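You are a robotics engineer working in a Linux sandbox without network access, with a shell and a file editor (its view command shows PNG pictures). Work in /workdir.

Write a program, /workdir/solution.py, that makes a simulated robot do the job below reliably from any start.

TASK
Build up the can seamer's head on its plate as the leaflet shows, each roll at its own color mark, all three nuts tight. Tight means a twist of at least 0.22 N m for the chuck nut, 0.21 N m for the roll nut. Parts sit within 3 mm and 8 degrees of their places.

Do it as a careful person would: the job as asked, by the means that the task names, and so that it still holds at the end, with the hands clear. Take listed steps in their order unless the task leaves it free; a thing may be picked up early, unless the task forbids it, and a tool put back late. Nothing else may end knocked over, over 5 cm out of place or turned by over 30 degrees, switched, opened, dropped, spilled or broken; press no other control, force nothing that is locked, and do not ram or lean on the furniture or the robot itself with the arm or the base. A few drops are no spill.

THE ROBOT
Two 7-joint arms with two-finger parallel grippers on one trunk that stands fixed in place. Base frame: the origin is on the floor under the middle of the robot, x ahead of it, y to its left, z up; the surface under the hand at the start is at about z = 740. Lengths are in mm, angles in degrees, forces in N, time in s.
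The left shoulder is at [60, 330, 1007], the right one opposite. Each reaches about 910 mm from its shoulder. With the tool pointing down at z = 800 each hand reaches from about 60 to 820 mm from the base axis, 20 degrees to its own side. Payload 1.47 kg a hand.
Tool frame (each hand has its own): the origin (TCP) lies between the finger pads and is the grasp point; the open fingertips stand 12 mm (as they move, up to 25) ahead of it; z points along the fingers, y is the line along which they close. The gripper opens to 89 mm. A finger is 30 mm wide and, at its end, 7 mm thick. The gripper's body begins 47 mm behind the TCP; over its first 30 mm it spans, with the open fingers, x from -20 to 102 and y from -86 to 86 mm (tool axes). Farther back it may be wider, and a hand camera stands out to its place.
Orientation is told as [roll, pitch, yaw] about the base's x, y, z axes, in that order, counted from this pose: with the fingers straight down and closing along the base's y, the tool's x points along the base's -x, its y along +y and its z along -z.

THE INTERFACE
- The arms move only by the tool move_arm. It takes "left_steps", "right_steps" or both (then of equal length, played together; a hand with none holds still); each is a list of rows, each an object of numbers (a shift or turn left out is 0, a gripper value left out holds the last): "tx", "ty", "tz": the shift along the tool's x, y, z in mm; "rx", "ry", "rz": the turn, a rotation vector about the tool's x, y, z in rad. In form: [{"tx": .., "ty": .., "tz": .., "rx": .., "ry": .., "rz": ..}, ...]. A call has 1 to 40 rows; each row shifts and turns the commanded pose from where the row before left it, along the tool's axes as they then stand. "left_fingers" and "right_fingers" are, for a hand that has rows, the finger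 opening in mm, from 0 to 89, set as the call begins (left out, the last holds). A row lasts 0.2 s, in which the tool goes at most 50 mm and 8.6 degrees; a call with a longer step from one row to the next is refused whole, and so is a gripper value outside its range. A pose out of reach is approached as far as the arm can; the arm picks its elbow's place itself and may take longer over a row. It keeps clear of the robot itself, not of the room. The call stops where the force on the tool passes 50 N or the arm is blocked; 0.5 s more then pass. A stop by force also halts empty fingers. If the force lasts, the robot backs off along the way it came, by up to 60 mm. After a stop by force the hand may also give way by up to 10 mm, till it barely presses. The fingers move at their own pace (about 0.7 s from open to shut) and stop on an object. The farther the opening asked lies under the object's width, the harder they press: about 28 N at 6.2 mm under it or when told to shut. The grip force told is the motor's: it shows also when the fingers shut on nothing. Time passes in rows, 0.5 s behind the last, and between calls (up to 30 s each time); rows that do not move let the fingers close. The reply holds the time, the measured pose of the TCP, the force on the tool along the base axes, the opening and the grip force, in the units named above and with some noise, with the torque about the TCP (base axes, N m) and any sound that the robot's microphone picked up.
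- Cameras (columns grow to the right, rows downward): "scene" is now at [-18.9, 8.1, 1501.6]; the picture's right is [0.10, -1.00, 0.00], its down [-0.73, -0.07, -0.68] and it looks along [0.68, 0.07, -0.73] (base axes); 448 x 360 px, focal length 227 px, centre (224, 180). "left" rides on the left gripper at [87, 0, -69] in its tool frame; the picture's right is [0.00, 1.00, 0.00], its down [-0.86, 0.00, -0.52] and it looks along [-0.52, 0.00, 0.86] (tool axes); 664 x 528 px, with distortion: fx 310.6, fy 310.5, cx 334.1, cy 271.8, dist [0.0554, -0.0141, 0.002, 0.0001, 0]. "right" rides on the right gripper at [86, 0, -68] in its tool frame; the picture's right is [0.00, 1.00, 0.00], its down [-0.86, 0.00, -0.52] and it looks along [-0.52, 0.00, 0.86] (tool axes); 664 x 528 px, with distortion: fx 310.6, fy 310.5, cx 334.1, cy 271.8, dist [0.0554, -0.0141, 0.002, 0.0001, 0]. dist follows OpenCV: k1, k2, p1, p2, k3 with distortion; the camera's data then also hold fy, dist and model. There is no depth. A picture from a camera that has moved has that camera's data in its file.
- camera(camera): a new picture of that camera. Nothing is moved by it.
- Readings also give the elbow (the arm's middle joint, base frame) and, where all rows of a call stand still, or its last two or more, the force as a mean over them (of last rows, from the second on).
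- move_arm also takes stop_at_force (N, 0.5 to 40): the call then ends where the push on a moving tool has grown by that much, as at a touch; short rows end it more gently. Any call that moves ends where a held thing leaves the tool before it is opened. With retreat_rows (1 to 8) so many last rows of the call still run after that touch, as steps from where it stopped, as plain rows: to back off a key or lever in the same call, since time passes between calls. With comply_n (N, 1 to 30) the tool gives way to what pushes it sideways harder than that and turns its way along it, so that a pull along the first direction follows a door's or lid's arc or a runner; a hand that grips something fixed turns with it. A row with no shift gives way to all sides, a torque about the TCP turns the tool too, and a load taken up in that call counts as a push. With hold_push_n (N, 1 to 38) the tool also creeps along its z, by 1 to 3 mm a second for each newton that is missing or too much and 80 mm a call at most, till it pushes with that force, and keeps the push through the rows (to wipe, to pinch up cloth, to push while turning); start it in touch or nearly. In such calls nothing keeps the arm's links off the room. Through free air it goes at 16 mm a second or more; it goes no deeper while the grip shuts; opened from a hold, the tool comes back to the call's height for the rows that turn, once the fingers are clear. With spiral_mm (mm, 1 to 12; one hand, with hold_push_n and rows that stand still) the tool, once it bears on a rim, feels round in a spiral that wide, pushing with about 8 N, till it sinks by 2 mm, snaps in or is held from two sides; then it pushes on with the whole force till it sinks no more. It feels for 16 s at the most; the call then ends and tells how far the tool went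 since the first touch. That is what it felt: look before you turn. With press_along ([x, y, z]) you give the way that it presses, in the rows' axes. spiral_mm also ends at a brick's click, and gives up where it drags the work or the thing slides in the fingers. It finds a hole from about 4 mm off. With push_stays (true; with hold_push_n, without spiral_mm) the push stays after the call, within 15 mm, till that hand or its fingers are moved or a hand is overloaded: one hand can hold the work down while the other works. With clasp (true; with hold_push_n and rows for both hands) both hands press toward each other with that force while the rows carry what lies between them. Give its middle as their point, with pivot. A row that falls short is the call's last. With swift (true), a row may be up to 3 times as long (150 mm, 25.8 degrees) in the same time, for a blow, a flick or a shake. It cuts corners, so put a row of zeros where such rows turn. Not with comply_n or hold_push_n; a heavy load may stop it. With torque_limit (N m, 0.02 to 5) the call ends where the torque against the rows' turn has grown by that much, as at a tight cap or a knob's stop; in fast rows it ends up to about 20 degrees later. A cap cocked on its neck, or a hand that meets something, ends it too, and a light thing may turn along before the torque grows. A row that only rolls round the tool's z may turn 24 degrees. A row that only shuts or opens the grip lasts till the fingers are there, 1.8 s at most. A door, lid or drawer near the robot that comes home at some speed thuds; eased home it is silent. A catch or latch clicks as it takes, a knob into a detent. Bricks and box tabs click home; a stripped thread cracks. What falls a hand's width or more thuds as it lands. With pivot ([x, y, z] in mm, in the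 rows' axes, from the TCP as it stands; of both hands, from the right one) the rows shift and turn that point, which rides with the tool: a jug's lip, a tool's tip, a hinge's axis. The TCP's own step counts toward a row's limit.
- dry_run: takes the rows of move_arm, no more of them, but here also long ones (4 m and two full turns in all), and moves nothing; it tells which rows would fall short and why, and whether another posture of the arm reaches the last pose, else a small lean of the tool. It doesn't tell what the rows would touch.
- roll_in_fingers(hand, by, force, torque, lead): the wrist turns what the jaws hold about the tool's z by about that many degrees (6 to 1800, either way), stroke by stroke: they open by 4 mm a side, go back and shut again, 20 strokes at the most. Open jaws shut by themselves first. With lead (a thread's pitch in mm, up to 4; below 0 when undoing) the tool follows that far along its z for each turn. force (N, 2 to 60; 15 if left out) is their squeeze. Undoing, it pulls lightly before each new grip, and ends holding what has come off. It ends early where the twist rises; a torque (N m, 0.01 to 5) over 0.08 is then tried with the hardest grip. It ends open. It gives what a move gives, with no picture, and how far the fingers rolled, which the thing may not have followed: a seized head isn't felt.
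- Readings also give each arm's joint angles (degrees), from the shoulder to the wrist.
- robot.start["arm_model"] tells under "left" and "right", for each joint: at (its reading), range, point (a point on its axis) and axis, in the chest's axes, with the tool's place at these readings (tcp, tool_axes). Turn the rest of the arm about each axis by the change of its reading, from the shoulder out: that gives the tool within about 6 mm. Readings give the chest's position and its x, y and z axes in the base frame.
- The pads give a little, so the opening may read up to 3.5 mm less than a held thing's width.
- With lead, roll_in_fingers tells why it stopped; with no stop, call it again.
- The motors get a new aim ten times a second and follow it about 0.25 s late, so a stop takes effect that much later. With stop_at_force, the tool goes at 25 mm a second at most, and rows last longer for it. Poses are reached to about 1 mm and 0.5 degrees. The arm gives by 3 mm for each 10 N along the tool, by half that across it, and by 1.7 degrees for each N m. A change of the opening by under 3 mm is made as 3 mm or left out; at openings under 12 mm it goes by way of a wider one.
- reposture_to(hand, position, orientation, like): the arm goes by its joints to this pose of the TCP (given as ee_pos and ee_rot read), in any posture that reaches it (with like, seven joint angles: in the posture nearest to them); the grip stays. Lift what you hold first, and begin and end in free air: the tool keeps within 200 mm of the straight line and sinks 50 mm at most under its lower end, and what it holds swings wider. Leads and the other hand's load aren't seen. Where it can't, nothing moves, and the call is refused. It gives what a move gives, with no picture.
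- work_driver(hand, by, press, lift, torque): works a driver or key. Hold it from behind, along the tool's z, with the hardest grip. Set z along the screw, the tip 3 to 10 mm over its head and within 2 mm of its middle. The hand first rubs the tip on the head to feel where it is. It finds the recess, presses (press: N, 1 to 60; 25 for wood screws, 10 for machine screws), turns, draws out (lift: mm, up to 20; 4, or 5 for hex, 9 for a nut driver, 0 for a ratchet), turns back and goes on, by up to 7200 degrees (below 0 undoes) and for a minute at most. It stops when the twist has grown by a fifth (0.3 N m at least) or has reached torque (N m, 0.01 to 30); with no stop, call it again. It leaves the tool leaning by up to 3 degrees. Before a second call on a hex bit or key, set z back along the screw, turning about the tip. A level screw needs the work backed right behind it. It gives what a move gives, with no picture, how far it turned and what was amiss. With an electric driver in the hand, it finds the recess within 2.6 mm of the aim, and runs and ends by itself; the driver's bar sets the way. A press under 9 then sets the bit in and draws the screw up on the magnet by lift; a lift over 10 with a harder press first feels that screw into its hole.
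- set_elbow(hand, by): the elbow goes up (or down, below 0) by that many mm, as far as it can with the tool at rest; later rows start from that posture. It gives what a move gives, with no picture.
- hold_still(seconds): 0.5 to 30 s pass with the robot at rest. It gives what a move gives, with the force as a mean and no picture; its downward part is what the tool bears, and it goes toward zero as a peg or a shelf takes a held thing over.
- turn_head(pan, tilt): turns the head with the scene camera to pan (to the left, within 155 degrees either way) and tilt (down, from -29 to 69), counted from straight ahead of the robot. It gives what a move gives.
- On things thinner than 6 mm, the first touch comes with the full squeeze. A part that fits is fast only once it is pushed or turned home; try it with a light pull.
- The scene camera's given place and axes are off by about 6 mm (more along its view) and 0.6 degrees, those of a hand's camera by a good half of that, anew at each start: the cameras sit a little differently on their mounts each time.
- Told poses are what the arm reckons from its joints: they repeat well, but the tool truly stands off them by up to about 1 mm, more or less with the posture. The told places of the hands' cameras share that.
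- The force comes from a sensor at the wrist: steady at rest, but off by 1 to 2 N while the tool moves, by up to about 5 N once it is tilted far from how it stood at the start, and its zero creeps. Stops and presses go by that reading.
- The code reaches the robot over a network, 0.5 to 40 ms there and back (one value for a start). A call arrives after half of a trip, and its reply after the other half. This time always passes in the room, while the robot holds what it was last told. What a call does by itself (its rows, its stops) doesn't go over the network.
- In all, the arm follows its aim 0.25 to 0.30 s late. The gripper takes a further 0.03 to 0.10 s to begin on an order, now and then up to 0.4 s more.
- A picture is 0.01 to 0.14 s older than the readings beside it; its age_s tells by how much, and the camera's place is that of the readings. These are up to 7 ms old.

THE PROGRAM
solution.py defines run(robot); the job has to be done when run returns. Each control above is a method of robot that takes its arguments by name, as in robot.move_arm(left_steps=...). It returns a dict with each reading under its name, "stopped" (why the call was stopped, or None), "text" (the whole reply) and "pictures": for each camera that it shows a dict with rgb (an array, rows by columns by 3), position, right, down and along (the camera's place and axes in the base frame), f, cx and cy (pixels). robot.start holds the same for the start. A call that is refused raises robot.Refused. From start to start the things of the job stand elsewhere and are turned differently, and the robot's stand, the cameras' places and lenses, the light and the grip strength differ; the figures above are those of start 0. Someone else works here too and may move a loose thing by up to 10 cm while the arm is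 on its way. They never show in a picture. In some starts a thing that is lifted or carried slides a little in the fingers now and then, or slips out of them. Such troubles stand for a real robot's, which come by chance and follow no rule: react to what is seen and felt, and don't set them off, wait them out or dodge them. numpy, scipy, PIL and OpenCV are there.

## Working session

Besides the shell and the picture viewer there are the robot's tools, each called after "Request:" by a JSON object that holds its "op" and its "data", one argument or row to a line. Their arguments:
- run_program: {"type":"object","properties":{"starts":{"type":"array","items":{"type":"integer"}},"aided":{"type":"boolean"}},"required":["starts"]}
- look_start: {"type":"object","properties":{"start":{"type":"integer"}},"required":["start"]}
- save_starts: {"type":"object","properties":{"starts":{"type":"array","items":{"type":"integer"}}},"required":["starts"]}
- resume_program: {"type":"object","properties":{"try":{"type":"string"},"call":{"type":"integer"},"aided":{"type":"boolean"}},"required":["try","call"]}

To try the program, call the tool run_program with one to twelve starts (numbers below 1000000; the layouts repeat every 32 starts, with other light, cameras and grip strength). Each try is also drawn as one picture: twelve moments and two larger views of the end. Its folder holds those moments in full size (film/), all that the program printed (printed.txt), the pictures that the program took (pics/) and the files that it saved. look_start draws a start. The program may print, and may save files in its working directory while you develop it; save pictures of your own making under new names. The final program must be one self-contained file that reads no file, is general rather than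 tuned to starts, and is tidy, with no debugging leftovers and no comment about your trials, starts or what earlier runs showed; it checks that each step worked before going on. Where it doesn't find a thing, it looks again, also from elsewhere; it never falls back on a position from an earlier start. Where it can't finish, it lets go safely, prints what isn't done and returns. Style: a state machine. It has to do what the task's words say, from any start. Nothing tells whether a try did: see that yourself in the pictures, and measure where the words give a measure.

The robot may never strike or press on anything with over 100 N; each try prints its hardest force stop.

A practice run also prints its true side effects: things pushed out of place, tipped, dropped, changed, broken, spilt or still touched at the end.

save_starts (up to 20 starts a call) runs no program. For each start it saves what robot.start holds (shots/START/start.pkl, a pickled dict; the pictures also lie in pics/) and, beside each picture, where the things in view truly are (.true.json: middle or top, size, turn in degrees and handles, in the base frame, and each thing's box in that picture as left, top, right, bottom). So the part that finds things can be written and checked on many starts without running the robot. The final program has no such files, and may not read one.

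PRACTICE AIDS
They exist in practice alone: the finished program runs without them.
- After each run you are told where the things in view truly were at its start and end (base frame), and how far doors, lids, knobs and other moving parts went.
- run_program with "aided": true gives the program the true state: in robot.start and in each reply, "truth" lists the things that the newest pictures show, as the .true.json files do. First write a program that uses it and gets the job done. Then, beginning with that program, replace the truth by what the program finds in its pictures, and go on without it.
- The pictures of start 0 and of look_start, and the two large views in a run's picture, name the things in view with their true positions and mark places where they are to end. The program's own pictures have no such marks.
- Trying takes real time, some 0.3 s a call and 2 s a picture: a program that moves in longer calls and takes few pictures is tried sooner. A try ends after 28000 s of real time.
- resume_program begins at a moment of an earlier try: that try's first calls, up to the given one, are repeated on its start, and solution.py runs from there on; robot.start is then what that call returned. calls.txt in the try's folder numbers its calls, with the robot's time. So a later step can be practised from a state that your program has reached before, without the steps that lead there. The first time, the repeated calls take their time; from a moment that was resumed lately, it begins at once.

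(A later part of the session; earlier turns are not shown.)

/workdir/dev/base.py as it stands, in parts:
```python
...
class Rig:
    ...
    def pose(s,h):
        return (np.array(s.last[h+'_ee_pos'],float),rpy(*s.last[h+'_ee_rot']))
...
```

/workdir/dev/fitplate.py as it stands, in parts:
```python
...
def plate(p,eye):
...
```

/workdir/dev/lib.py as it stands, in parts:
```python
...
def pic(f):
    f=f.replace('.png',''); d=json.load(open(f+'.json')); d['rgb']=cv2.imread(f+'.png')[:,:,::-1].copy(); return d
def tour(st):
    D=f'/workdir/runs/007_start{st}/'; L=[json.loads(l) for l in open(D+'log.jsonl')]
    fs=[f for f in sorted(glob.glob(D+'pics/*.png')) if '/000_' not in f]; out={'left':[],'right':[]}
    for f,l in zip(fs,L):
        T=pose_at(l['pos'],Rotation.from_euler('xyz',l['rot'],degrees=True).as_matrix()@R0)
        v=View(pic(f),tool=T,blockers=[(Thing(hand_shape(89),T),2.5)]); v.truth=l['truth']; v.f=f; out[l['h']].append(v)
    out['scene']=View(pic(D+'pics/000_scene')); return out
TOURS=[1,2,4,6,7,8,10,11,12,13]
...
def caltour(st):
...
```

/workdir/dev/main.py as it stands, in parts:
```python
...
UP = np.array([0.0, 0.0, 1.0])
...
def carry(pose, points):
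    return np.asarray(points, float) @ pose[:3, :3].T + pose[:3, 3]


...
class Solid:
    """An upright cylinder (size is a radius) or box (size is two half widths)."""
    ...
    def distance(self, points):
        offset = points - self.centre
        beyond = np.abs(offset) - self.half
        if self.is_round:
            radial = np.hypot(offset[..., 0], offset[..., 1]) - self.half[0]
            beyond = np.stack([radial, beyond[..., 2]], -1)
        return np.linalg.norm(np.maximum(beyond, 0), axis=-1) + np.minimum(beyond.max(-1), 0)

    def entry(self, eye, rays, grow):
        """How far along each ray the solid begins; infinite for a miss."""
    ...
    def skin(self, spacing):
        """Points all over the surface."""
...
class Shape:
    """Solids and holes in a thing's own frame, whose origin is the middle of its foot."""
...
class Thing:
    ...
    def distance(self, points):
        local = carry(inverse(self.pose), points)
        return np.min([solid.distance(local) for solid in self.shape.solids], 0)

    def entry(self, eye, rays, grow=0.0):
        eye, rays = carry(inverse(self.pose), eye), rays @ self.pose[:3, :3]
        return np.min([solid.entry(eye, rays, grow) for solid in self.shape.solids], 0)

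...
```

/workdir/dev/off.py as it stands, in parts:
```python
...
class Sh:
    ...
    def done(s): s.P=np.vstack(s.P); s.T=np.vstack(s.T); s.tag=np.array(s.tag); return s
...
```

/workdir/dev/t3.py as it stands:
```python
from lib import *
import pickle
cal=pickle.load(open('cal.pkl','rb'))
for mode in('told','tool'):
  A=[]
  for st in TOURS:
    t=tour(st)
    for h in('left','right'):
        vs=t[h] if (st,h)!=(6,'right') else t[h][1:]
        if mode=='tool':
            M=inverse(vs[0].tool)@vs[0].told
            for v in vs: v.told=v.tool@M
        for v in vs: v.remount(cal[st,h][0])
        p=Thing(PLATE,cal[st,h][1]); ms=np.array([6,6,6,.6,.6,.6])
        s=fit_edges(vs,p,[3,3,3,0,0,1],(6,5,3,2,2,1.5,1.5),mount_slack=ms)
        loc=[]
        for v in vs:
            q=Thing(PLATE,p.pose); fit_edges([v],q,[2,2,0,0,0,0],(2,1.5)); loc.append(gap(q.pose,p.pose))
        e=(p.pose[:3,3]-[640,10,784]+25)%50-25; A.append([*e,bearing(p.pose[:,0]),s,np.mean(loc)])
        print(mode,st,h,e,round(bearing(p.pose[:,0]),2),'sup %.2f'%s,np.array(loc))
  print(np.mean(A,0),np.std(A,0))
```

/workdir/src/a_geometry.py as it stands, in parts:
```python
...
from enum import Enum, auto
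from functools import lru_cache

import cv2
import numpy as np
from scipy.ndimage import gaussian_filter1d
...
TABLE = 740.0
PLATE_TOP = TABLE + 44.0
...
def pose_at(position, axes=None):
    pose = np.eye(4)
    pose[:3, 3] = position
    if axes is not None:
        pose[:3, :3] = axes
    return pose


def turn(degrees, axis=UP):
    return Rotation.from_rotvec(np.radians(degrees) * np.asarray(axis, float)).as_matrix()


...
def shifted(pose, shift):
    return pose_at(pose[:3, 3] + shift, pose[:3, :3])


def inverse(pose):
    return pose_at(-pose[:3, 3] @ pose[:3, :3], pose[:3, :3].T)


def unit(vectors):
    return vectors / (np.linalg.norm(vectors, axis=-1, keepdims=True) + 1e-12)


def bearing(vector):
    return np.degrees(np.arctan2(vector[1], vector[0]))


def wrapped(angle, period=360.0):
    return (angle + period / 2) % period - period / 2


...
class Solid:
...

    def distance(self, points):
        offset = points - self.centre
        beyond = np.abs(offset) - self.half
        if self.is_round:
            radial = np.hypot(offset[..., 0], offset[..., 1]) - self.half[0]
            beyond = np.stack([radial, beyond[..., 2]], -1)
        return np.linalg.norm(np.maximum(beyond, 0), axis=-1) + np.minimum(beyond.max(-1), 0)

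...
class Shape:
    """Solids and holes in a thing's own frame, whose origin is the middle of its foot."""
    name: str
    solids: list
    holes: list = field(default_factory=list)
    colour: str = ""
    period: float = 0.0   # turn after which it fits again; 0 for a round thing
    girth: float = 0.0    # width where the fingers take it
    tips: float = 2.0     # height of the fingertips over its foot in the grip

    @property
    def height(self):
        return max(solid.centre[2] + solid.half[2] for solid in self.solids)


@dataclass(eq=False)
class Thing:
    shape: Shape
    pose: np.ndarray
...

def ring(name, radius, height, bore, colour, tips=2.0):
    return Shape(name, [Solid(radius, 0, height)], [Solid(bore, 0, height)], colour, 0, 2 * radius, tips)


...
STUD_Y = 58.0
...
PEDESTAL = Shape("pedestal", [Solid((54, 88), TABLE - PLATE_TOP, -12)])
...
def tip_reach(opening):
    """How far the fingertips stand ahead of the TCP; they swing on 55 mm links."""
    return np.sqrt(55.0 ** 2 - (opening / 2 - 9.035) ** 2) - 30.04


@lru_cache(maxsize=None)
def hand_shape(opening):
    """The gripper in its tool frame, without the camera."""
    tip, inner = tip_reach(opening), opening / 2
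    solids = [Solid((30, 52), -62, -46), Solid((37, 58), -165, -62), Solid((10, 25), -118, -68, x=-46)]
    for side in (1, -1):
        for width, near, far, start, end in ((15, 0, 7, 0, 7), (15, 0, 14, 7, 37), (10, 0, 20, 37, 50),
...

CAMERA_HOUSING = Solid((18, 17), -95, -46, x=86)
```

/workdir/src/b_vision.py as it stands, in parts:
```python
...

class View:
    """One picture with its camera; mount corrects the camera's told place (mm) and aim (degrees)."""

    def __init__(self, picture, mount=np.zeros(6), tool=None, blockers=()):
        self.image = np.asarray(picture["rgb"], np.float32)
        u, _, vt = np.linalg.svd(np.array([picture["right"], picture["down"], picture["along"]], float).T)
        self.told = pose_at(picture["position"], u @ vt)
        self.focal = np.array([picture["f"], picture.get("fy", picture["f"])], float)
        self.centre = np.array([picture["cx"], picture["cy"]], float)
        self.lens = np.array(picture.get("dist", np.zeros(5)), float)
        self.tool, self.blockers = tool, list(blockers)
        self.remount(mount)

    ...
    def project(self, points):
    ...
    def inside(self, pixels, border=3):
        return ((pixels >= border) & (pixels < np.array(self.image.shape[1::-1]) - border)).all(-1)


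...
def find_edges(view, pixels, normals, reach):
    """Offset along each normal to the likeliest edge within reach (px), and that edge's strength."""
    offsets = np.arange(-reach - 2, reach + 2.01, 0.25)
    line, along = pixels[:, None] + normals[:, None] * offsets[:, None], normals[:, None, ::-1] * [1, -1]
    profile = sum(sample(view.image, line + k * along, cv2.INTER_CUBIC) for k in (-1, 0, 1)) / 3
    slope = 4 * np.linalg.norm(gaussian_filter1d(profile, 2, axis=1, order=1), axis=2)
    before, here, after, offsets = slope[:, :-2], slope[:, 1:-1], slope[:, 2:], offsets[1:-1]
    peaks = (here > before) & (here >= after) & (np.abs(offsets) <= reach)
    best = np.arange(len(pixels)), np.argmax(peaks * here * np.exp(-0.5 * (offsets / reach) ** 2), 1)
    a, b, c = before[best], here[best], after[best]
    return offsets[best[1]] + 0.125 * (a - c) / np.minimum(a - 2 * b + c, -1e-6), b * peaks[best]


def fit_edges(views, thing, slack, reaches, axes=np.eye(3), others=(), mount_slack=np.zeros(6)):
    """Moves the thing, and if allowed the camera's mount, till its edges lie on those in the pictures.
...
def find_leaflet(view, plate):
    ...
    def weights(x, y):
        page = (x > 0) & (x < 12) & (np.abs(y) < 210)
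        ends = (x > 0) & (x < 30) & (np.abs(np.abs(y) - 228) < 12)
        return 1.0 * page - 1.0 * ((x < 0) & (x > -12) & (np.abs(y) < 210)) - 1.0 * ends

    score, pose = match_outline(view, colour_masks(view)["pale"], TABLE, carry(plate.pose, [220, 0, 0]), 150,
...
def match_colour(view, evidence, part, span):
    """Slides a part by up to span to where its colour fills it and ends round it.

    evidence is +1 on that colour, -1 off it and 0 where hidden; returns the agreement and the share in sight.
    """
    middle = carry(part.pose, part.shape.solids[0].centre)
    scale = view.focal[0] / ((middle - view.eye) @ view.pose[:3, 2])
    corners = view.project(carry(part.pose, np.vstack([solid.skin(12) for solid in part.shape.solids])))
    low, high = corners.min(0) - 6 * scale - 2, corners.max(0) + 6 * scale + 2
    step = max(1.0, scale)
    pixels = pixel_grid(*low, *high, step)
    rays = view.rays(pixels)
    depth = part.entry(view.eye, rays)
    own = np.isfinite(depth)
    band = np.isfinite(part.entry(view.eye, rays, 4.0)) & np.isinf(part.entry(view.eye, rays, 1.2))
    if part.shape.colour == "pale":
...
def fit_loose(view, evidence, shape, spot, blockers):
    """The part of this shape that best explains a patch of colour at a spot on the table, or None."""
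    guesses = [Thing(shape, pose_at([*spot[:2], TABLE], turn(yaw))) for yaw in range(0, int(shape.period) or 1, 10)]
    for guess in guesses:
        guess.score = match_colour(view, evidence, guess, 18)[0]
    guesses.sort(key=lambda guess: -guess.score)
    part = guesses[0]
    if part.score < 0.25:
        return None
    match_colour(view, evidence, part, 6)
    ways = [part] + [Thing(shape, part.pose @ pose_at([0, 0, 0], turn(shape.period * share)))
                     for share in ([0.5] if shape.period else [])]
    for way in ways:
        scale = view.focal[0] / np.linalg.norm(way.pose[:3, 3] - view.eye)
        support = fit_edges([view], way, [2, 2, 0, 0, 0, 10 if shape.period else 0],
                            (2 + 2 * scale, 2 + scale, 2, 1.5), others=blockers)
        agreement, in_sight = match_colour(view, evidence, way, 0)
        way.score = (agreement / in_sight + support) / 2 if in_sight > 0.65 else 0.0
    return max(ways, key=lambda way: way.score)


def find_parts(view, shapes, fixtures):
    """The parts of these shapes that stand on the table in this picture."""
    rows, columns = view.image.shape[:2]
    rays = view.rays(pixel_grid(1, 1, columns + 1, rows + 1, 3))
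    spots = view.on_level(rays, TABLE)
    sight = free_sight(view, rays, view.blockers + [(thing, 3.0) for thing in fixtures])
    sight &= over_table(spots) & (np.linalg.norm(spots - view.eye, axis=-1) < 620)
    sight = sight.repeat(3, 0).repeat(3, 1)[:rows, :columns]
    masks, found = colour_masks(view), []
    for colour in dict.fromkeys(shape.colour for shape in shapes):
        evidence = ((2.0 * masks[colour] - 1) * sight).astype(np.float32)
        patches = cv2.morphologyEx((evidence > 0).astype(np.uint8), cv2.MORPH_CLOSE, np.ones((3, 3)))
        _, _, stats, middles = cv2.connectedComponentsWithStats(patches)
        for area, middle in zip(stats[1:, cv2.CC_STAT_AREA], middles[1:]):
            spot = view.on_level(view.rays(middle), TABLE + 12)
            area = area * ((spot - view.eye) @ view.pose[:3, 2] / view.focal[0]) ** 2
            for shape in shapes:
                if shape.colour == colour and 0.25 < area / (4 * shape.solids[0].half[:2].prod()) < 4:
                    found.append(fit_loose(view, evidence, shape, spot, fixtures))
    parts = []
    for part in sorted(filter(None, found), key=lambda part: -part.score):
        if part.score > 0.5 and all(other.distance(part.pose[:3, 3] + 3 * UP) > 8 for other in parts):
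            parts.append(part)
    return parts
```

```bash
cd /workdir/src; python - <<'E'
s=open('b_vision.py').read()
s=s.replace('''for k in (-1, 0, 1)) / 3
''','''for k in (-1, 0, 1)) / 3
    # The lens blurs in linear light, so only there is an edge steepest at its true place.
    profile = np.maximum(profile, 1)
    level = profile.mean(1, keepdims=True)
    profile = (profile / level) ** 2.2 * level / 2.2
''')
s=s.replace("if in_sight > 0.65 else 0.0","if in_sight > 0.75 else 0.0")
s=s.replace("if part.score > 0.5 and all(other.distance(part.pose[:3, 3] + 3 * UP) > 8 for other in parts):","sure = part.score > (0.7 if part.shape.colour == \"pale\" else 0.52)\n        if sure and all(other.distance(part.pose[:3, 3] + 3 * UP) > 8 for other in parts):")
s=s.replace('''        page = (x > 0) & (x < 12) & (np.abs(y) < 210)
        ends = (x > 0) & (x < 30) & (np.abs(np.abs(y) - 228) < 12)
        return 1.0 * page - 1.0 * ((x < 0) & (x > -12) & (np.abs(y) < 210)) - 1.0 * ends
''','''        foot = np.sign(x - 4.5) * (np.abs(x - 4.5) < 12) * (np.abs(y) < 210)
        return foot - 1.0 * ((x > 0) & (x < 30) & (np.abs(np.abs(y) - 228) < 12))
''')
open('b_vision.py','w').write(s)
E
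cd ../dev; sed -i "s/for mode in('told','tool')/for mode in('tool',)/" t3.py; python t3.py | cut -c1-60 | tail -21 | paste - - ; cat > t8.py <<'E'
from lib import *
from scipy.optimize import least_squares
# dimension fit of part shapes over calibrated tour views
TT=[caltour(st) for st in TOURS]
def build(nm,x):
    if nm=='seaming chuck': return Shape(nm,[Solid(x[0],0,x[1],rounding=x[5]),Solid(x[2],x[1],x[3],rounding=x[5])],[Solid((x[4],x[4]),0,x[3],rounding=.3)],'pale',90)
    if nm=='bushing': return Shape(nm,[Solid(x[0],0,x[1]),Solid(x[2],x[1],x[3],chamfer=x[5])],[Solid(x[4],0,x[3])],'bronze')
    return Shape(nm,[Solid(x[0],0,x[1],rounding=x[3])],[Solid(x[2],0,x[1])])
for nm,x0 in[('seaming chuck',[26,9,22.5,17,8.4,.8]),('bushing',[13,4,9,23,5.2,1.5]),('gold roll',[23,17,9.3,.8]),('blue roll',[23,17,9.3,.8]),('chuck nut',[17,16,5.1,.8]),('roll nut',[14,14,4.3,.8]),('chuck spacer',[18,19,12,.8]),('thrust collar',[13.5,8,5.2,.8])]:
    it=[]
    for t in TT:
        for v in t['left'][1:6]+t['right'][1:6]:
            for q in t['parts']:
                if q.shape.name!=nm: continue
                P=carry(q.pose,np.vstack([s.skin(8) for s in q.shape.solids])); d=np.linalg.norm(q.pose[:3,3]-v.eye)
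                if d<380 and v.inside(v.project(P)).all() and all((b.entry(v.eye,P-v.eye,m)>1).all() for b,m in v.blockers+[(t['plate'],3)]): it.append((d,v,q.pose))
    it=sorted(it,key=lambda a:a[0])[:14]
    def sc(x):
        s=build(nm,x); out=[]
        for _,v,p in it:
            q=Thing(s,p); out.append(fit_edges([v],q,[3,3,0,0,0,3*bool(s.period)],(3,2,1.5)))
        return np.mean(out)
    x=np.array(x0,float); b=b0=sc(x)
    for stp in(.6,.3,.3,.15):
        for k in range(len(x)):
            for sg in(1,-1):
                y=x.copy(); y[k]+=sg*stp; s=sc(y)
                if s>b+.001: x,b=y,s; break
    print(nm,len(it),x,round(b0,3),round(b,3))
E
python t8.py
```

```text
tool 1 left [-0.12 -0.47 -2.44] -0.0 sup 0.72 [0.16 0.15 0.2	tool 1 right [ 0.12 -0.21 -2.1 ] -0.11 sup 0.73 [0.03 0.33 0
tool 2 left [ 0.81  0.31 -0.44] 0.16 sup 0.72 [0.23 0.19 0.2	tool 2 right [0.54 0.05 0.53] -0.02 sup 0.74 [0.3  0.02 0.2 
tool 4 left [-0.29 -0.26  0.8 ] 0.05 sup 0.61 [0.27 0.12 0.2	tool 4 right [-0.14  0.01 -0.62] 0.02 sup 0.70 [0.31 0.29 0.
tool 6 left [ 0.37 -0.27 -1.46] 0.06 sup 0.72 [0.33 0.38 0.1	tool 6 right [-1.11  0.04 -1.53] -0.13 sup 0.66 [0.2  0.11 0
tool 7 left [-0.03 -0.17 -1.21] 0.1 sup 0.72 [0.17 0.09 0.15	tool 7 right [-0.02  0.11 -2.29] 0.08 sup 0.74 [0.07 0.1  0.
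tool 8 left [ 0.3  -0.39 -1.12] -0.04 sup 0.73 [0.06 0.39 0.	tool 8 right [-0.91 -3.04 -3.7 ] -0.09 sup 0.69 [0.48 0.29 0
tool 10 left [ 0.41 -0.   -1.43] -0.04 sup 0.76 [0.14 0.05 0	tool 10 right [-0.05 -0.07 -0.84] -0.11 sup 0.73 [0.24 0.28 
tool 11 left [ 0.3   0.41 -2.21] 0.08 sup 0.76 [0.24 0.12 0.	tool 11 right [ 0.25 -0.13  0.69] -0.03 sup 0.67 [0.6  0.36 
tool 12 left [ 0.25 -0.31 -0.99] -0.02 sup 0.71 [0.04 0.14 0	tool 12 right [-0.14 -0.05 -0.62] -0.03 sup 0.65 [0.14 0.14 
tool 13 left [ 0.22 -0.12 -1.71] 0.12 sup 0.64 [0.15 0.79 0.	tool 13 right [ 1.02 -0.74 -1.88] -0.06 sup 0.71 [0.17 0.13 
[ 0.09 -0.27 -1.23 -0.    0.71  0.21] [0.48 0.69 1.09 0.08 0	
seaming chuck 14 [26.   8.4 23.1 16.1  8.4  0.2] 0.684 0.722
bushing 14 [13.   4.9  9.  23.3  5.2  1.2] 0.703 0.727
gold roll 14 [22.1 18.2  9.3  0.5] 0.605 0.793
blue roll 4 [22.4 17.9  9.3  0.8] 0.727 0.869
chuck nut 11 [16.7  16.    5.25  0.8 ] 0.699 0.781
roll nut 14 [14.  13.7  4.3  1.4] 0.817 0.861
chuck spacer 14 [18.  19.6 12.3  0.8] 0.765 0.774
thrust collar 14 [13.35  7.1   5.35  0.05] 0.839 0.873
```

```bash
cd /workdir/src; python - <<'E'
s=open('a_geometry.py').read()
a=s.index('def ring('); b=s.index('PARTS = ')
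s=s[:a]+'''def ring(name, radius, height, bore, colour, tips):
    return Shape(name, [Solid(radius, 0, height)], [Solid(bore, 0, height)], colour, 0, 2 * radius, tips)


SPACER = ring("chuck spacer", 18, 19, 12.2, "black", 3)
CHUCK = Shape("seaming chuck", [Solid(26, 0, 8.5, rounding=0.4), Solid(23, 8.5, 16.5, rounding=0.4)],
              [Solid((8.4, 8.4), 0, 16.5, rounding=0.3)], "pale", 90, 52, 1.5)
CHUCK_NUT = ring("chuck nut", 16.8, 16, 5.2, "red", 4)
ARM = Shape("roll arm", [Solid((50, 15), 0, 14), Solid(5, 14, 43), Solid(4, 43, 60, chamfer=1)],
            [Solid(7.3, 0, 14, x=-36), Solid(4.3, 0, 14, x=36)], "pale", 360, 10, 17)
BUSHING = Shape("bushing", [Solid(13, 0, 4.5), Solid(9, 4.5, 23, chamfer=1.3)], [Solid(5.2, 0, 23)], "bronze", 0, 18, 7)
GOLD_ROLL = ring("gold roll", 22.4, 17.5, 9.3, "gold", 8)
BLUE_ROLL = ring("blue roll", 22.4, 17.5, 9.3, "blue", 8)
COLLAR = ring("thrust collar", 13.4, 7.7, 5.3, "pale", 1.5)
ROLL_NUT = ring("roll nut", 13.8, 14, 4.3, "black", 3.5)
'''+s[b:]
s=s.replace('''CAMERA_HOUSING = Solid((18, 17), -95, -46, x=86)
''','''@lru_cache(maxsize=None)
def hand_skin(opening):
    """Points all over the gripper and its camera, in the tool frame."""
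    camera = Solid((18, 17), -95, -46, x=86)
    return np.vstack([solid.skin(6 if solid.centre[2] > -90 else 20) for solid in hand_shape(opening).solids + [camera]])
''')
s=s.replace('''        return max(solid.centre[2] + solid.half[2] for solid in self.solids)
''','''        return max(solid.centre[2] + solid.half[2] for solid in self.solids)

    @cached_property
    def skin(self):
        return np.vstack([solid.skin(7) for solid in self.solids])
''').replace("import lru_cache","import cached_property, lru_cache")
s=s.replace('''    def distance(self, points):
        local = carry''','''    @property
    def skin(self):
        return carry(self.pose, self.shape.skin)

    def distance(self, points):
        local = carry''')
open('a_geometry.py','w').write(s)
s=open('b_vision.py').read()
s=s.replace("view.project(carry(part.pose, np.vstack([solid.skin(12) for solid in part.shape.solids])))","view.project(part.skin)")
s=s.replace('''    def __init__(self, picture, mount=np.zeros(6), tool=None, blockers=()):
        self.image = np.asarray(picture["rgb"], np.float32)
        u, _, vt = np.linalg.svd(np.array([picture["right"], picture["down"], picture["along"]], float).T)
        self.told = pose_at(picture["position"], u @ vt)
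''','''    def __init__(self, picture, told, mount=np.zeros(6), blockers=()):
        self.image, self.told = np.asarray(picture["rgb"], np.float32), told
''').replace("self.tool, self.blockers = tool, list(blockers)","self.blockers = list(blockers)")
s=s.replace('''class View:''','''def camera_pose(picture):
    u, _, vt = np.linalg.svd(np.array([picture["right"], picture["down"], picture["along"]], float).T)
    return pose_at(picture["position"], u @ vt)


class View:''')
s+='''

def fit_held(view, part, axes, others):
    """Finds where a part sits between the fingers, whose axes are given; returns the share of edges found."""
    first, spin = part.pose, 4 if part.shape.period else 0
    support = fit_edges([view], part, [2, 0.5, 0.3, 0, 0, spin], (8, 6, 4, 3, 2, 2), axes, others)
    if support > 0.75:
        return support
    # It may have slid along the pads or swung between them.
    middle, best = carry(first, [0, 0, part.shape.tips + 3]), (support + 0.08, part.pose)
    for across, along, swing in product((0, -4, 4), (0, -4, 4, 8), (0, -14, 14)):
        swung = turn(swing, axes[:, 1])
        guess = Thing(part.shape, pose_at(middle + axes @ [across, 0, along] - swung @ middle, swung) @ first)
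        score = fit_edges([view], guess, [4, 0.5, 4, 0.3, 10, 2 * spin], (8, 6, 4, 3, 2, 2), axes, others)
        if score > best[0]:
            support, best = score, (score, guess.pose)
    part.pose = best[1]
    return support


def fit_on_post(view, shape, seat, travel, others):
    """The part as it sits on its post, anywhere from its seat up to travel above."""
    best = None
    for height in np.arange(0, travel + 2, 3.0):
        part = Thing(shape, shifted(seat, height * UP))
        part.score = fit_edges([view], part, [0.3, 0.3, 3, 0, 0, 1 if shape.period else 0], (4, 3, 2, 2), others=others)
        if best is None or part.score > best.score + 0.02:
            best = part
    return best
'''
open('b_vision.py','w').write(s)
s=open('a_geometry.py').read().replace("lru_cache\n\nimport cv2","lru_cache\nfrom itertools import product\n\nimport cv2"); open('a_geometry.py','w').write(s)
E
cat > c_motion.py <<'E'


# -------------------------------------------------------------------- motion

FINGERS_DOWN = np.diag([-1.0, 1.0, -1.0])
WIDE_OPEN = 89
TRAVEL_LEVEL = PLATE_TOP + 72   # above everything that can stand on the plate
LOOK_LEVEL = TABLE + 72         # above everything that can stand on the table
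WRIST_RANGE = 148.0             # either way from the camera facing away from the shoulder


class Dropped(Exception):
    """The part is no longer between the fingers."""


class Hindered(Exception):
    """A move did not end where it should."""


def tool_pose(position, yaw, pitch=0.0, roll=0.0):
    return pose_at(position, Rotation.from_euler("xyz", [roll, pitch, yaw], degrees=True).as_matrix() @ FINGERS_DOWN)


def angles_of(pose):
    """Yaw, pitch and roll of a tool pose."""
    return Rotation.from_matrix(pose[:3, :3] @ FINGERS_DOWN).as_euler("xyz", degrees=True)[::-1].copy()


def grip_on(shape, yaw, tilt):
    """The tool's pose in a part's frame; a tilted hand takes it nearer to the pads' lower corner."""
    axes, lean = tool_pose([0, 0, 0], yaw, tilt)[:3, :3], np.sin(np.radians(tilt))
    aside = np.clip(25 * lean, -8, 8)
    tips = shape.tips + (15 - abs(aside)) * abs(lean)
    return pose_at(tips * UP + axes @ [aside, 0, -tip_reach(shape.girth)], axes)


class Arm:
    """One arm with its gripper and camera."""

    def __init__(self, robot, side):
        self.robot, self.side = robot, side
        self.sign = 1 if side == "left" else -1
        self.shoulder = np.array([60.0, 330.0 * self.sign, 1007.0])
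        self.reading = robot.start
        self.height_error = 0.0    # of the told poses
        self.mount = np.zeros(6)
        self.plate = None          # the plate's pose as this arm finds it
        self.held = None           # the part in the fingers, posed in the tool frame
        self.aim = self.pose
        self.camera = inverse(self.pose) @ camera_pose(robot.start["pictures"][side])

    def read(self, name):
        return np.array(self.reading[f"{self.side}_{name}"], float)

    @property
    def pose(self):
        return tool_pose(self.read("ee_pos") - self.height_error * UP, *self.read("ee_rot")[::-1])

    @property
    def hand(self):
        return Thing(hand_shape(round(float(self.read("gripper_width")))), self.pose)

    @property
    def load(self):
        return Thing(self.held.shape, self.pose @ self.held.pose)

    def look(self):
        picture = self.robot.camera(camera=self.side)["pictures"][self.side]
        return View(picture, self.pose @ self.camera, self.mount, [(self.hand, 1.0)])

    def heading(self, position):
        return bearing(position[:2] - self.shoulder[:2])

    def wrist(self, pose):
        """How far a pose turns the wrist from the middle of its range."""
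        return wrapped(angles_of(pose)[0] - self.heading(pose[:3, 3]) - 180)

    def facing(self, position, wrist, pitch=0.0):
        return tool_pose(position, self.heading(position) + 180 + wrist, pitch)

    def slack(self, pose):
        """How much farther the arm could stretch at a pose."""
        back = self.shoulder - carry(pose, [0, 0, -247])
        along = back @ pose[:3, 2]
        return 648.9 - np.hypot(along, np.sqrt(back @ back - along ** 2) - 76)

    def within_reach(self, pose, margin):
        """The pose, drawn toward the shoulder as far as needed."""
        inward = unit((self.shoulder - pose[:3, 3]) * [1, 1, 0])
        return shifted(pose, inward * 1.1 * max(0.0, margin - self.slack(pose)))

    def at_level(self, pose, level):
        """The pose, raised or lowered till the lowest point of the hand and its load is at a level."""
        lowest = carry(pose, hand_skin(20))[:, 2].min()
        if self.held:
            lowest = min(lowest, carry(pose, self.held.skin)[:, 2].min())
        return shifted(pose, (level - lowest) * UP)

    def note(self, reply, trust=1.0):
        """Takes in a reply; trust is how far the commanded pose is drawn to the measured one."""
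        self.reading = reply
        error = inverse(self.aim) @ self.pose
        if reply["stopped"]:
            trust = 1.0
        spin = Rotation.from_matrix(error[:3, :3]).as_rotvec()
        self.aim = self.aim @ pose_at(trust * error[:3, 3], Rotation.from_rotvec(trust * spin).as_matrix())
        if self.held and self.read("gripper_width") < self.held.shape.girth / 2 - 1:
            raise Dropped

    def move(self, poses, trust=0.0, fingers=None, **options):
        """Runs through poses, one a row; returns why it stopped early, if it did."""
        if fingers is not None:
            options[f"{self.side}_fingers"] = float(fingers)
        for start in range(0, len(poses), 40):
            rows, aim = [], self.aim
            for pose in poses[start:start + 40]:
                step, aim = inverse(aim) @ pose, pose
                values = np.r_[step[:3, 3], Rotation.from_matrix(step[:3, :3]).as_rotvec()].round(6)
                rows.append(dict(zip(("tx", "ty", "tz", "rx", "ry", "rz"), values.tolist())))
            reply = self.robot.move_arm(**{f"{self.side}_steps": rows}, **options)
            self.aim = aim
            self.note(reply, trust if start + 40 >= len(poses) else 0.0)
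            if reply["stopped"]:
                return reply["stopped"]
        return None

    def set_fingers(self, opening):
        self.move([self.aim], fingers=min(opening, WIDE_OPEN))

    def line(self, start, end, start_wrist, pace):
        """Eased poses along a straight line, with the wrist turning the way that stays in its range."""
        first, last = angles_of(start), angles_of(end)
        first[0] = self.heading(start[:3, 3]) + 180 + start_wrist
        last[0] = self.heading(end[:3, 3]) + 180 + self.wrist(end)
        shift, swing = end[:3, 3] - start[:3, 3], last - first
        count = int(max(np.linalg.norm(shift) / pace, np.linalg.norm(swing) / 7.8)) + 3
        steps = np.minimum(np.minimum(np.arange(1, count + 1), np.arange(count, 0, -1)), 3)
        shares = np.cumsum(steps) / steps.sum()
        margin = min(self.slack(start), self.slack(end), 15)
        return [self.within_reach(tool_pose(start[:3, 3] + share * shift, *(first + share * swing)), margin)
                for share in shares] + [end]

    def glide(self, *waypoints, pace=36.0, fingers=None):
        """Moves through free air."""
        joint = self.sign * self.read("joint angles")[6]
        poses, start, wrist = [], self.aim, joint + wrapped(self.wrist(self.aim) - joint)
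        for end in waypoints:
            poses += self.line(start, end, wrist, pace)
            start, wrist = end, self.wrist(end)
        stopped = self.move(poses + [start], 0.4, fingers)
        if stopped or np.linalg.norm(self.pose[:3, 3] - start[:3, 3]) > 4 or abs(self.wrist(self.pose) - wrist) > 4:
            self.aim = self.pose
            raise Hindered(stopped or "the arm fell short")

    def rise(self):
        """Straight up to the travel level, if below it."""
        above = self.at_level(self.aim, TRAVEL_LEVEL)
        if above[2, 3] > self.aim[2, 3] + 3:
            self.glide(above, pace=20)

    def travel(self, target, fingers=None):
        """Up, over everything and down to a pose."""
        self.rise()
        above = self.at_level(target, TRAVEL_LEVEL)
        self.glide(*([above, target] if above[2, 3] > target[2, 3] + 3 else [target]), fingers=fingers)

    def feel_to(self, target, force, pace):
        """Moves slowly in a straight line; returns whether it was stopped by a touch."""
        shift = target[:3, 3] - self.aim[:3, 3]
        count = int(np.linalg.norm(shift) / pace) + 1
        poses = [shifted(target, -shift * left / count) for left in range(count - 1, -1, -1)]
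        return bool(self.move(poses, stop_at_force=force))

    def press_down(self, poses, force, **options):
        """Keeps a downward push through the poses."""
        self.move(poses, 1.0, hold_push_n=force, press_along=(-UP @ self.aim[:3, :3]).tolist(), **options)

    def let_go(self, opening):
        self.held = None
        self.set_fingers(opening)

    def lift_elbow(self):
        """Keeps the elbow from wandering sideways, toward the wall or the other arm."""
        outward = unit((carry(self.pose, [0, 0, -247]) - self.shoulder) * [1, 1, 0])
        if abs((self.read("elbow") - self.shoulder) @ np.cross(UP, outward)) > 90:
            self.note(self.robot.set_elbow(hand=self.side, by=60))
E
cat > d_plan.py <<'E'


# ------------------------------------------------------------------ planning

YAWS = range(0, 360, 10)
APPROACH_PLAY = (14, 7)   # how much wider than a part the fingers come down: roomy, narrow
RELEASE_PLAY = 7


@dataclass(eq=False)
class Step:
    """One part of the leaflet's sequence, with heights counted from the plate's top."""
    shape: Shape
    y: float
    seat: float
    post: float
    pitch: float = 0.0   # of a nut's thread

    def pose(self, plate):
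        return plate @ pose_at([0, self.y, self.seat])


def leaflet_steps(gold):
    """The leaflet's sequence; gold is the side of the plate, +1 for the left, that bears the gold mark."""
    steps = [Step(SPACER, 0, 0, 55), Step(CHUCK, 0, 19, 55), Step(CHUCK_NUT, 0, 36, 55, 1.5)]
    for shapes, seat, post, pitch in (((ARM, ARM), 0, 24, 0), ((BUSHING, BUSHING), 14, 60, 0),
                                      ((GOLD_ROLL, BLUE_ROLL), 18.5, 60, 0), ((COLLAR, COLLAR), 37, 60, 0),
                                      ((ROLL_NUT, ROLL_NUT), 45, 60, 1.25)):
        steps += [Step(shape, side * STUD_Y, seat, post, pitch) for shape, side in zip(shapes, (gold, -gold))]
    return steps


@dataclass(eq=False)
class Grip:
    """A way to take a part: by which arm, how, and whether it can go straight onto the plate so."""
    cost: float
    arm: Arm = None
    part: Thing = None
    tool: np.ndarray = None   # in the part's frame
    play: float = 0.0
    direct: bool = False


def clearance(points, obstacles):
    """Least distance from the points to any of the obstacles, each less its margin."""
    least = 20.0
    for obstacle, margin in obstacles:
        near = points[np.linalg.norm(points - obstacle.pose[:3, 3], axis=1) < obstacle.shape.extent + 20]
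        if len(near):
            least = min(least, obstacle.distance(near).min() - margin)
    return least


def pose_cost(arm, tool, opening, obstacles):
    """How awkward it is to come straight down to a tool pose; infinite if it can't be done."""
    slack = min(arm.slack(tool), arm.slack(shifted(tool, (TRAVEL_LEVEL + 40 - tool[2, 3]) * UP)))
    wrist = abs(arm.wrist(tool))
    across = arm.sign * (arm.plate[1, 3] - tool[1, 3])
    if slack < 2 or wrist > WRIST_RANGE or across > 200:
        return np.inf
    points = carry(tool, hand_skin(round(min(opening, WIDE_OPEN))))
    room = 3 * clearance(points, obstacles)
    if room < 3 or points[:, 2].min() < TABLE + 1:
        return np.inf
    room = min(room, *(clearance(points + height * UP, obstacles) for height in (6, 22, 45)))
    if room < 1:
        return np.inf
    cramped = 400 - np.linalg.norm(tool[:2, 3] - arm.shoulder[:2])
    return (0.5 * max(0, 22 - slack) + 0.1 * max(0, wrist - 110) + 0.1 * max(0, cramped)
            + 2 * max(0, 9 - room) + 0.005 * wrist)


def yaw_costs(arm, shape, pose, tilt, play, obstacles):
    return np.array([pose_cost(arm, pose @ grip_on(shape, yaw, tilt), shape.girth + play, obstacles) for yaw in YAWS])


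def alike_turns(shape):
    """The turns about its axis that leave a part fitting its place."""
    return range(0, 360, int(shape.period) or YAWS.step)


def plan_grip(arms, part, around, step=None, mounted=None):
    """The best grip on a loose part; with a step, preferably one that also suits its place on the plate."""
    shape, best = part.shape, Grip(np.inf)
    # An arm is steadiest when the fingers close along its length.
    style = 3 * np.abs(np.cos(np.radians(YAWS))) if shape is ARM else np.zeros(len(YAWS))
    for tilt, play, arm in product(sorted(range(-35, 36, 5), key=abs), APPROACH_PLAY, arms):
        basic = 0.8 * abs(tilt) + (APPROACH_PLAY[0] - play)
        if basic >= best.cost:
            continue
        taking = basic + style + yaw_costs(arm, shape, part.pose, tilt, play, around)
        options = [(taking + 30, False)]
        if step and abs(tilt) <= 10 and np.isfinite(taking).any():
            placing = yaw_costs(arm, shape, step.pose(arm.plate), tilt, RELEASE_PLAY, mounted)
            placing = np.min([np.roll(placing, spin // YAWS.step) for spin in alike_turns(shape)], 0)
            options.append((taking + placing, True))
        for costs, direct in options:
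            if costs.min() < best.cost:
                best = Grip(costs.min(), arm, part, grip_on(shape, YAWS[costs.argmin()], tilt), play, direct)
    return best


def plan_placing(arm, pose, turns, obstacles):
    """Cost and best pose, among the turns of a pose, for the part that an arm holds."""
    def cost(candidate):
        tool = candidate @ inverse(arm.held.pose)
        return (pose_cost(arm, tool, arm.held.shape.girth + RELEASE_PLAY, obstacles)
                + 0.02 * abs(arm.wrist(tool) - arm.wrist(arm.aim)))

    candidates = [pose @ pose_at([0, 0, 0], turn(spin)) for spin in turns]
    return min(((cost(candidate), candidate) for candidate in candidates), key=lambda pair: pair[0])


def plan_handover(arm, taker, obstacles):
    """A roomy pose on the table for the part that an arm holds, in easy reach of the taker; or None."""
    spots = np.array([[x, arm.plate[1, 3] + y, TABLE] for x in range(360, 700, 20) for y in range(-300, 301, 20)], float)
    room = np.min([obstacle.distance(spots + 4 * UP) for obstacle, _ in obstacles], 0) - arm.held.shape.solids[0].half[0]
    costs = np.maximum(0, 75 - room) + 0.03 * np.linalg.norm(spots - arm.pose[:3, 3], axis=1)
    for user in (arm, taker):
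        costs += np.maximum(0, np.abs(np.linalg.norm(spots[:, :2] - user.shoulder[:2], axis=1) - 530) - 110)
        costs += np.maximum(0, user.sign * (user.plate[1, 3] - spots[:, 1]) - 150)
    for index in np.argsort(costs)[:30]:
        cost, pose = plan_placing(arm, pose_at(spots[index]), YAWS, obstacles)
        if room[index] > 12 and np.isfinite(cost):
            return pose
    return None
E
python - <<'E'
s=open('/workdir/src/a_geometry.py').read()
s=s.replace('''        return np.vstack([solid.skin(7) for solid in self.solids])
''','''        return np.vstack([solid.skin(7) for solid in self.solids])

    @cached_property
    def extent(self):
        return max(np.linalg.norm(np.abs(solid.centre) + solid.half) for solid in self.solids)
''')
open('/workdir/src/a_geometry.py','w').write(s)
s=open('/workdir/dev/lib.py').read()
s=s.replace("v=View(pic(f),tool=T,blockers=[(Thing(hand_shape(89),T),2.5)]);","d=pic(f); v=View(d,camera_pose(d),blockers=[(Thing(hand_shape(89),T),2.5)]); v.tool=T;")
s=s.replace("out['scene']=View(pic(D+'pics/000_scene'))","d=pic(D+'pics/000_scene'); out['scene']=View(d,camera_pose(d))")
open('/workdir/dev/lib.py','w').write(s)
E
cd ../dev; cat > t9.py <<'E'
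from lib import *
class Rb: pass
for st in TOURS:
    t=caltour(st); rb=Rb(); rb.start=pickle.load(open(f'/workdir/shots/{st}/start.pkl','rb')); arms=[Arm(rb,s) for s in('left','right')]
    for a in arms: a.plate=t['plate'].pose
    loose=list(t['parts']); fixed=[(t['plate'],0),(Thing(PEDESTAL,t['plate'].pose),0),(t['leaflet'],6)]; out=[]; t0=time.time()
    for s in leaflet_steps(1):
        g=min((plan_grip(arms,p,fixed+[(q,2.5) for q in loose if q is not p],s,fixed) for p in loose if p.shape is s.shape),key=lambda g:g.cost)
        if g.arm is None: out.append(s.shape.name+':NONE'); loose.remove([p for p in loose if p.shape is s.shape][0]); continue
        T=g.part.pose@g.tool; txt='%s%s%d/%.0f%s'%(s.shape.name.split()[-1][:3],g.arm.side[0].upper(),round(angles_of(T)[1]),g.cost,'n' if g.play<10 else ''); loose.remove(g.part)
        if not g.direct:
            a=g.arm; a.held=Thing(s.shape,inverse(g.tool)); a.aim=T; tk=max(arms,key=lambda b:b.slack(b.facing(s.pose(b.plate)[:3,3],0)))
            p=plan_handover(a,tk,fixed+[(q,2.5) for q in loose]); a.held=None
            g=plan_grip(arms,Thing(s.shape,p),fixed+[(q,2.5) for q in loose],s,fixed); txt+='>%s%d/%.0f%s'%(g.arm.side[0].upper(),round(angles_of(g.tool)[1]),g.cost,'' if g.direct else '!!')
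        out.append(txt); fixed.append((Thing(s.shape,s.pose(t['plate'].pose)),0))
    print(st,' '.join(out),'%.0fs'%(time.time()-t0))
E
python t9.py
```

```text
1 spaL5/4 chuR10/12 nutR10/12 armL0/1 armL10/10 busL5/7 busR20/46>L5/7 rolR15/42>L0/0 rolL20/47>L5/6 colL0/1 colR-5/12 nutL0/0 nutL5/4 18s
2 spaL0/0 chuL0/0 nutR5/4 armL0/1 armL20/47>L0/2 busL0/2 busL5/7 rolL5/8 rolL10/8 colL0/1 colR0/1 nutL0/0 nutR0/0 13s
4 spaL0/0 chuL0/0 nutR10/8 armL0/1 armR0/4 busL0/2 busR0/5 rolL5/6 rolL0/0 colL0/1 colL20/46>L0/1 nutL0/0 nutR0/3 15s
6 spaR0/0 chuR0/0 nutR0/0 armR0/6 armL5/37>R0/1 busR0/7 busR15/45>R0/2 rolR5/6 rolL25/51>R0/0 colR5/5 colL5/34>R0/1 nutR5/4 nutL0/30>R0/0 17s
7 spaL0/7 chuR0/1 nutR0/0 armL0/1 armR0/0 busR5/7 busL10/11 rolR5/4 rolL10/8 colL0/1 colR0/1 nutL0/0 nutR0/0 11s
8 spaR5/4 chuL0/0 nutR5/4 armL0/1 armR10/29 busL0/2 busR0/2 rolR10/8 rolL5/4 colL0/1 colR0/1 nutL0/0 nutR0/0 11s
10 spaL10/9 chuR10/8 nutR10/8 armL0/1 armL0/4 busL0/2 busR15/42>L0/2 rolR0/30>L0/0 rolL0/0 colL0/1 colL0/1 nutL0/0 nutR5/4 16s
11 spaL0/0 chuL0/0 nutR10/8 armL10/15 armR10/10 busL0/2 busL0/2 rolR10/39>L0/0 rolL0/0 colL0/1 colR0/4 nutL0/0 nutR0/3 13s
12 spaL0/0 chuL0/0 nutR10/8 armL0/1 armR10/8 busL0/2 busL15/45>L0/2 rolL5/6 rolL0/0 colL0/1 colL10/9 nutL0/0 nutR0/3 17s
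13 spaL0/0 chuL0/0 nutR0/0 armL0/1 armR0/0 busL0/2 busR0/3 rolR10/17 rolL0/2 colL0/1 colR0/1 nutL0/0 nutR0/0 9s
```

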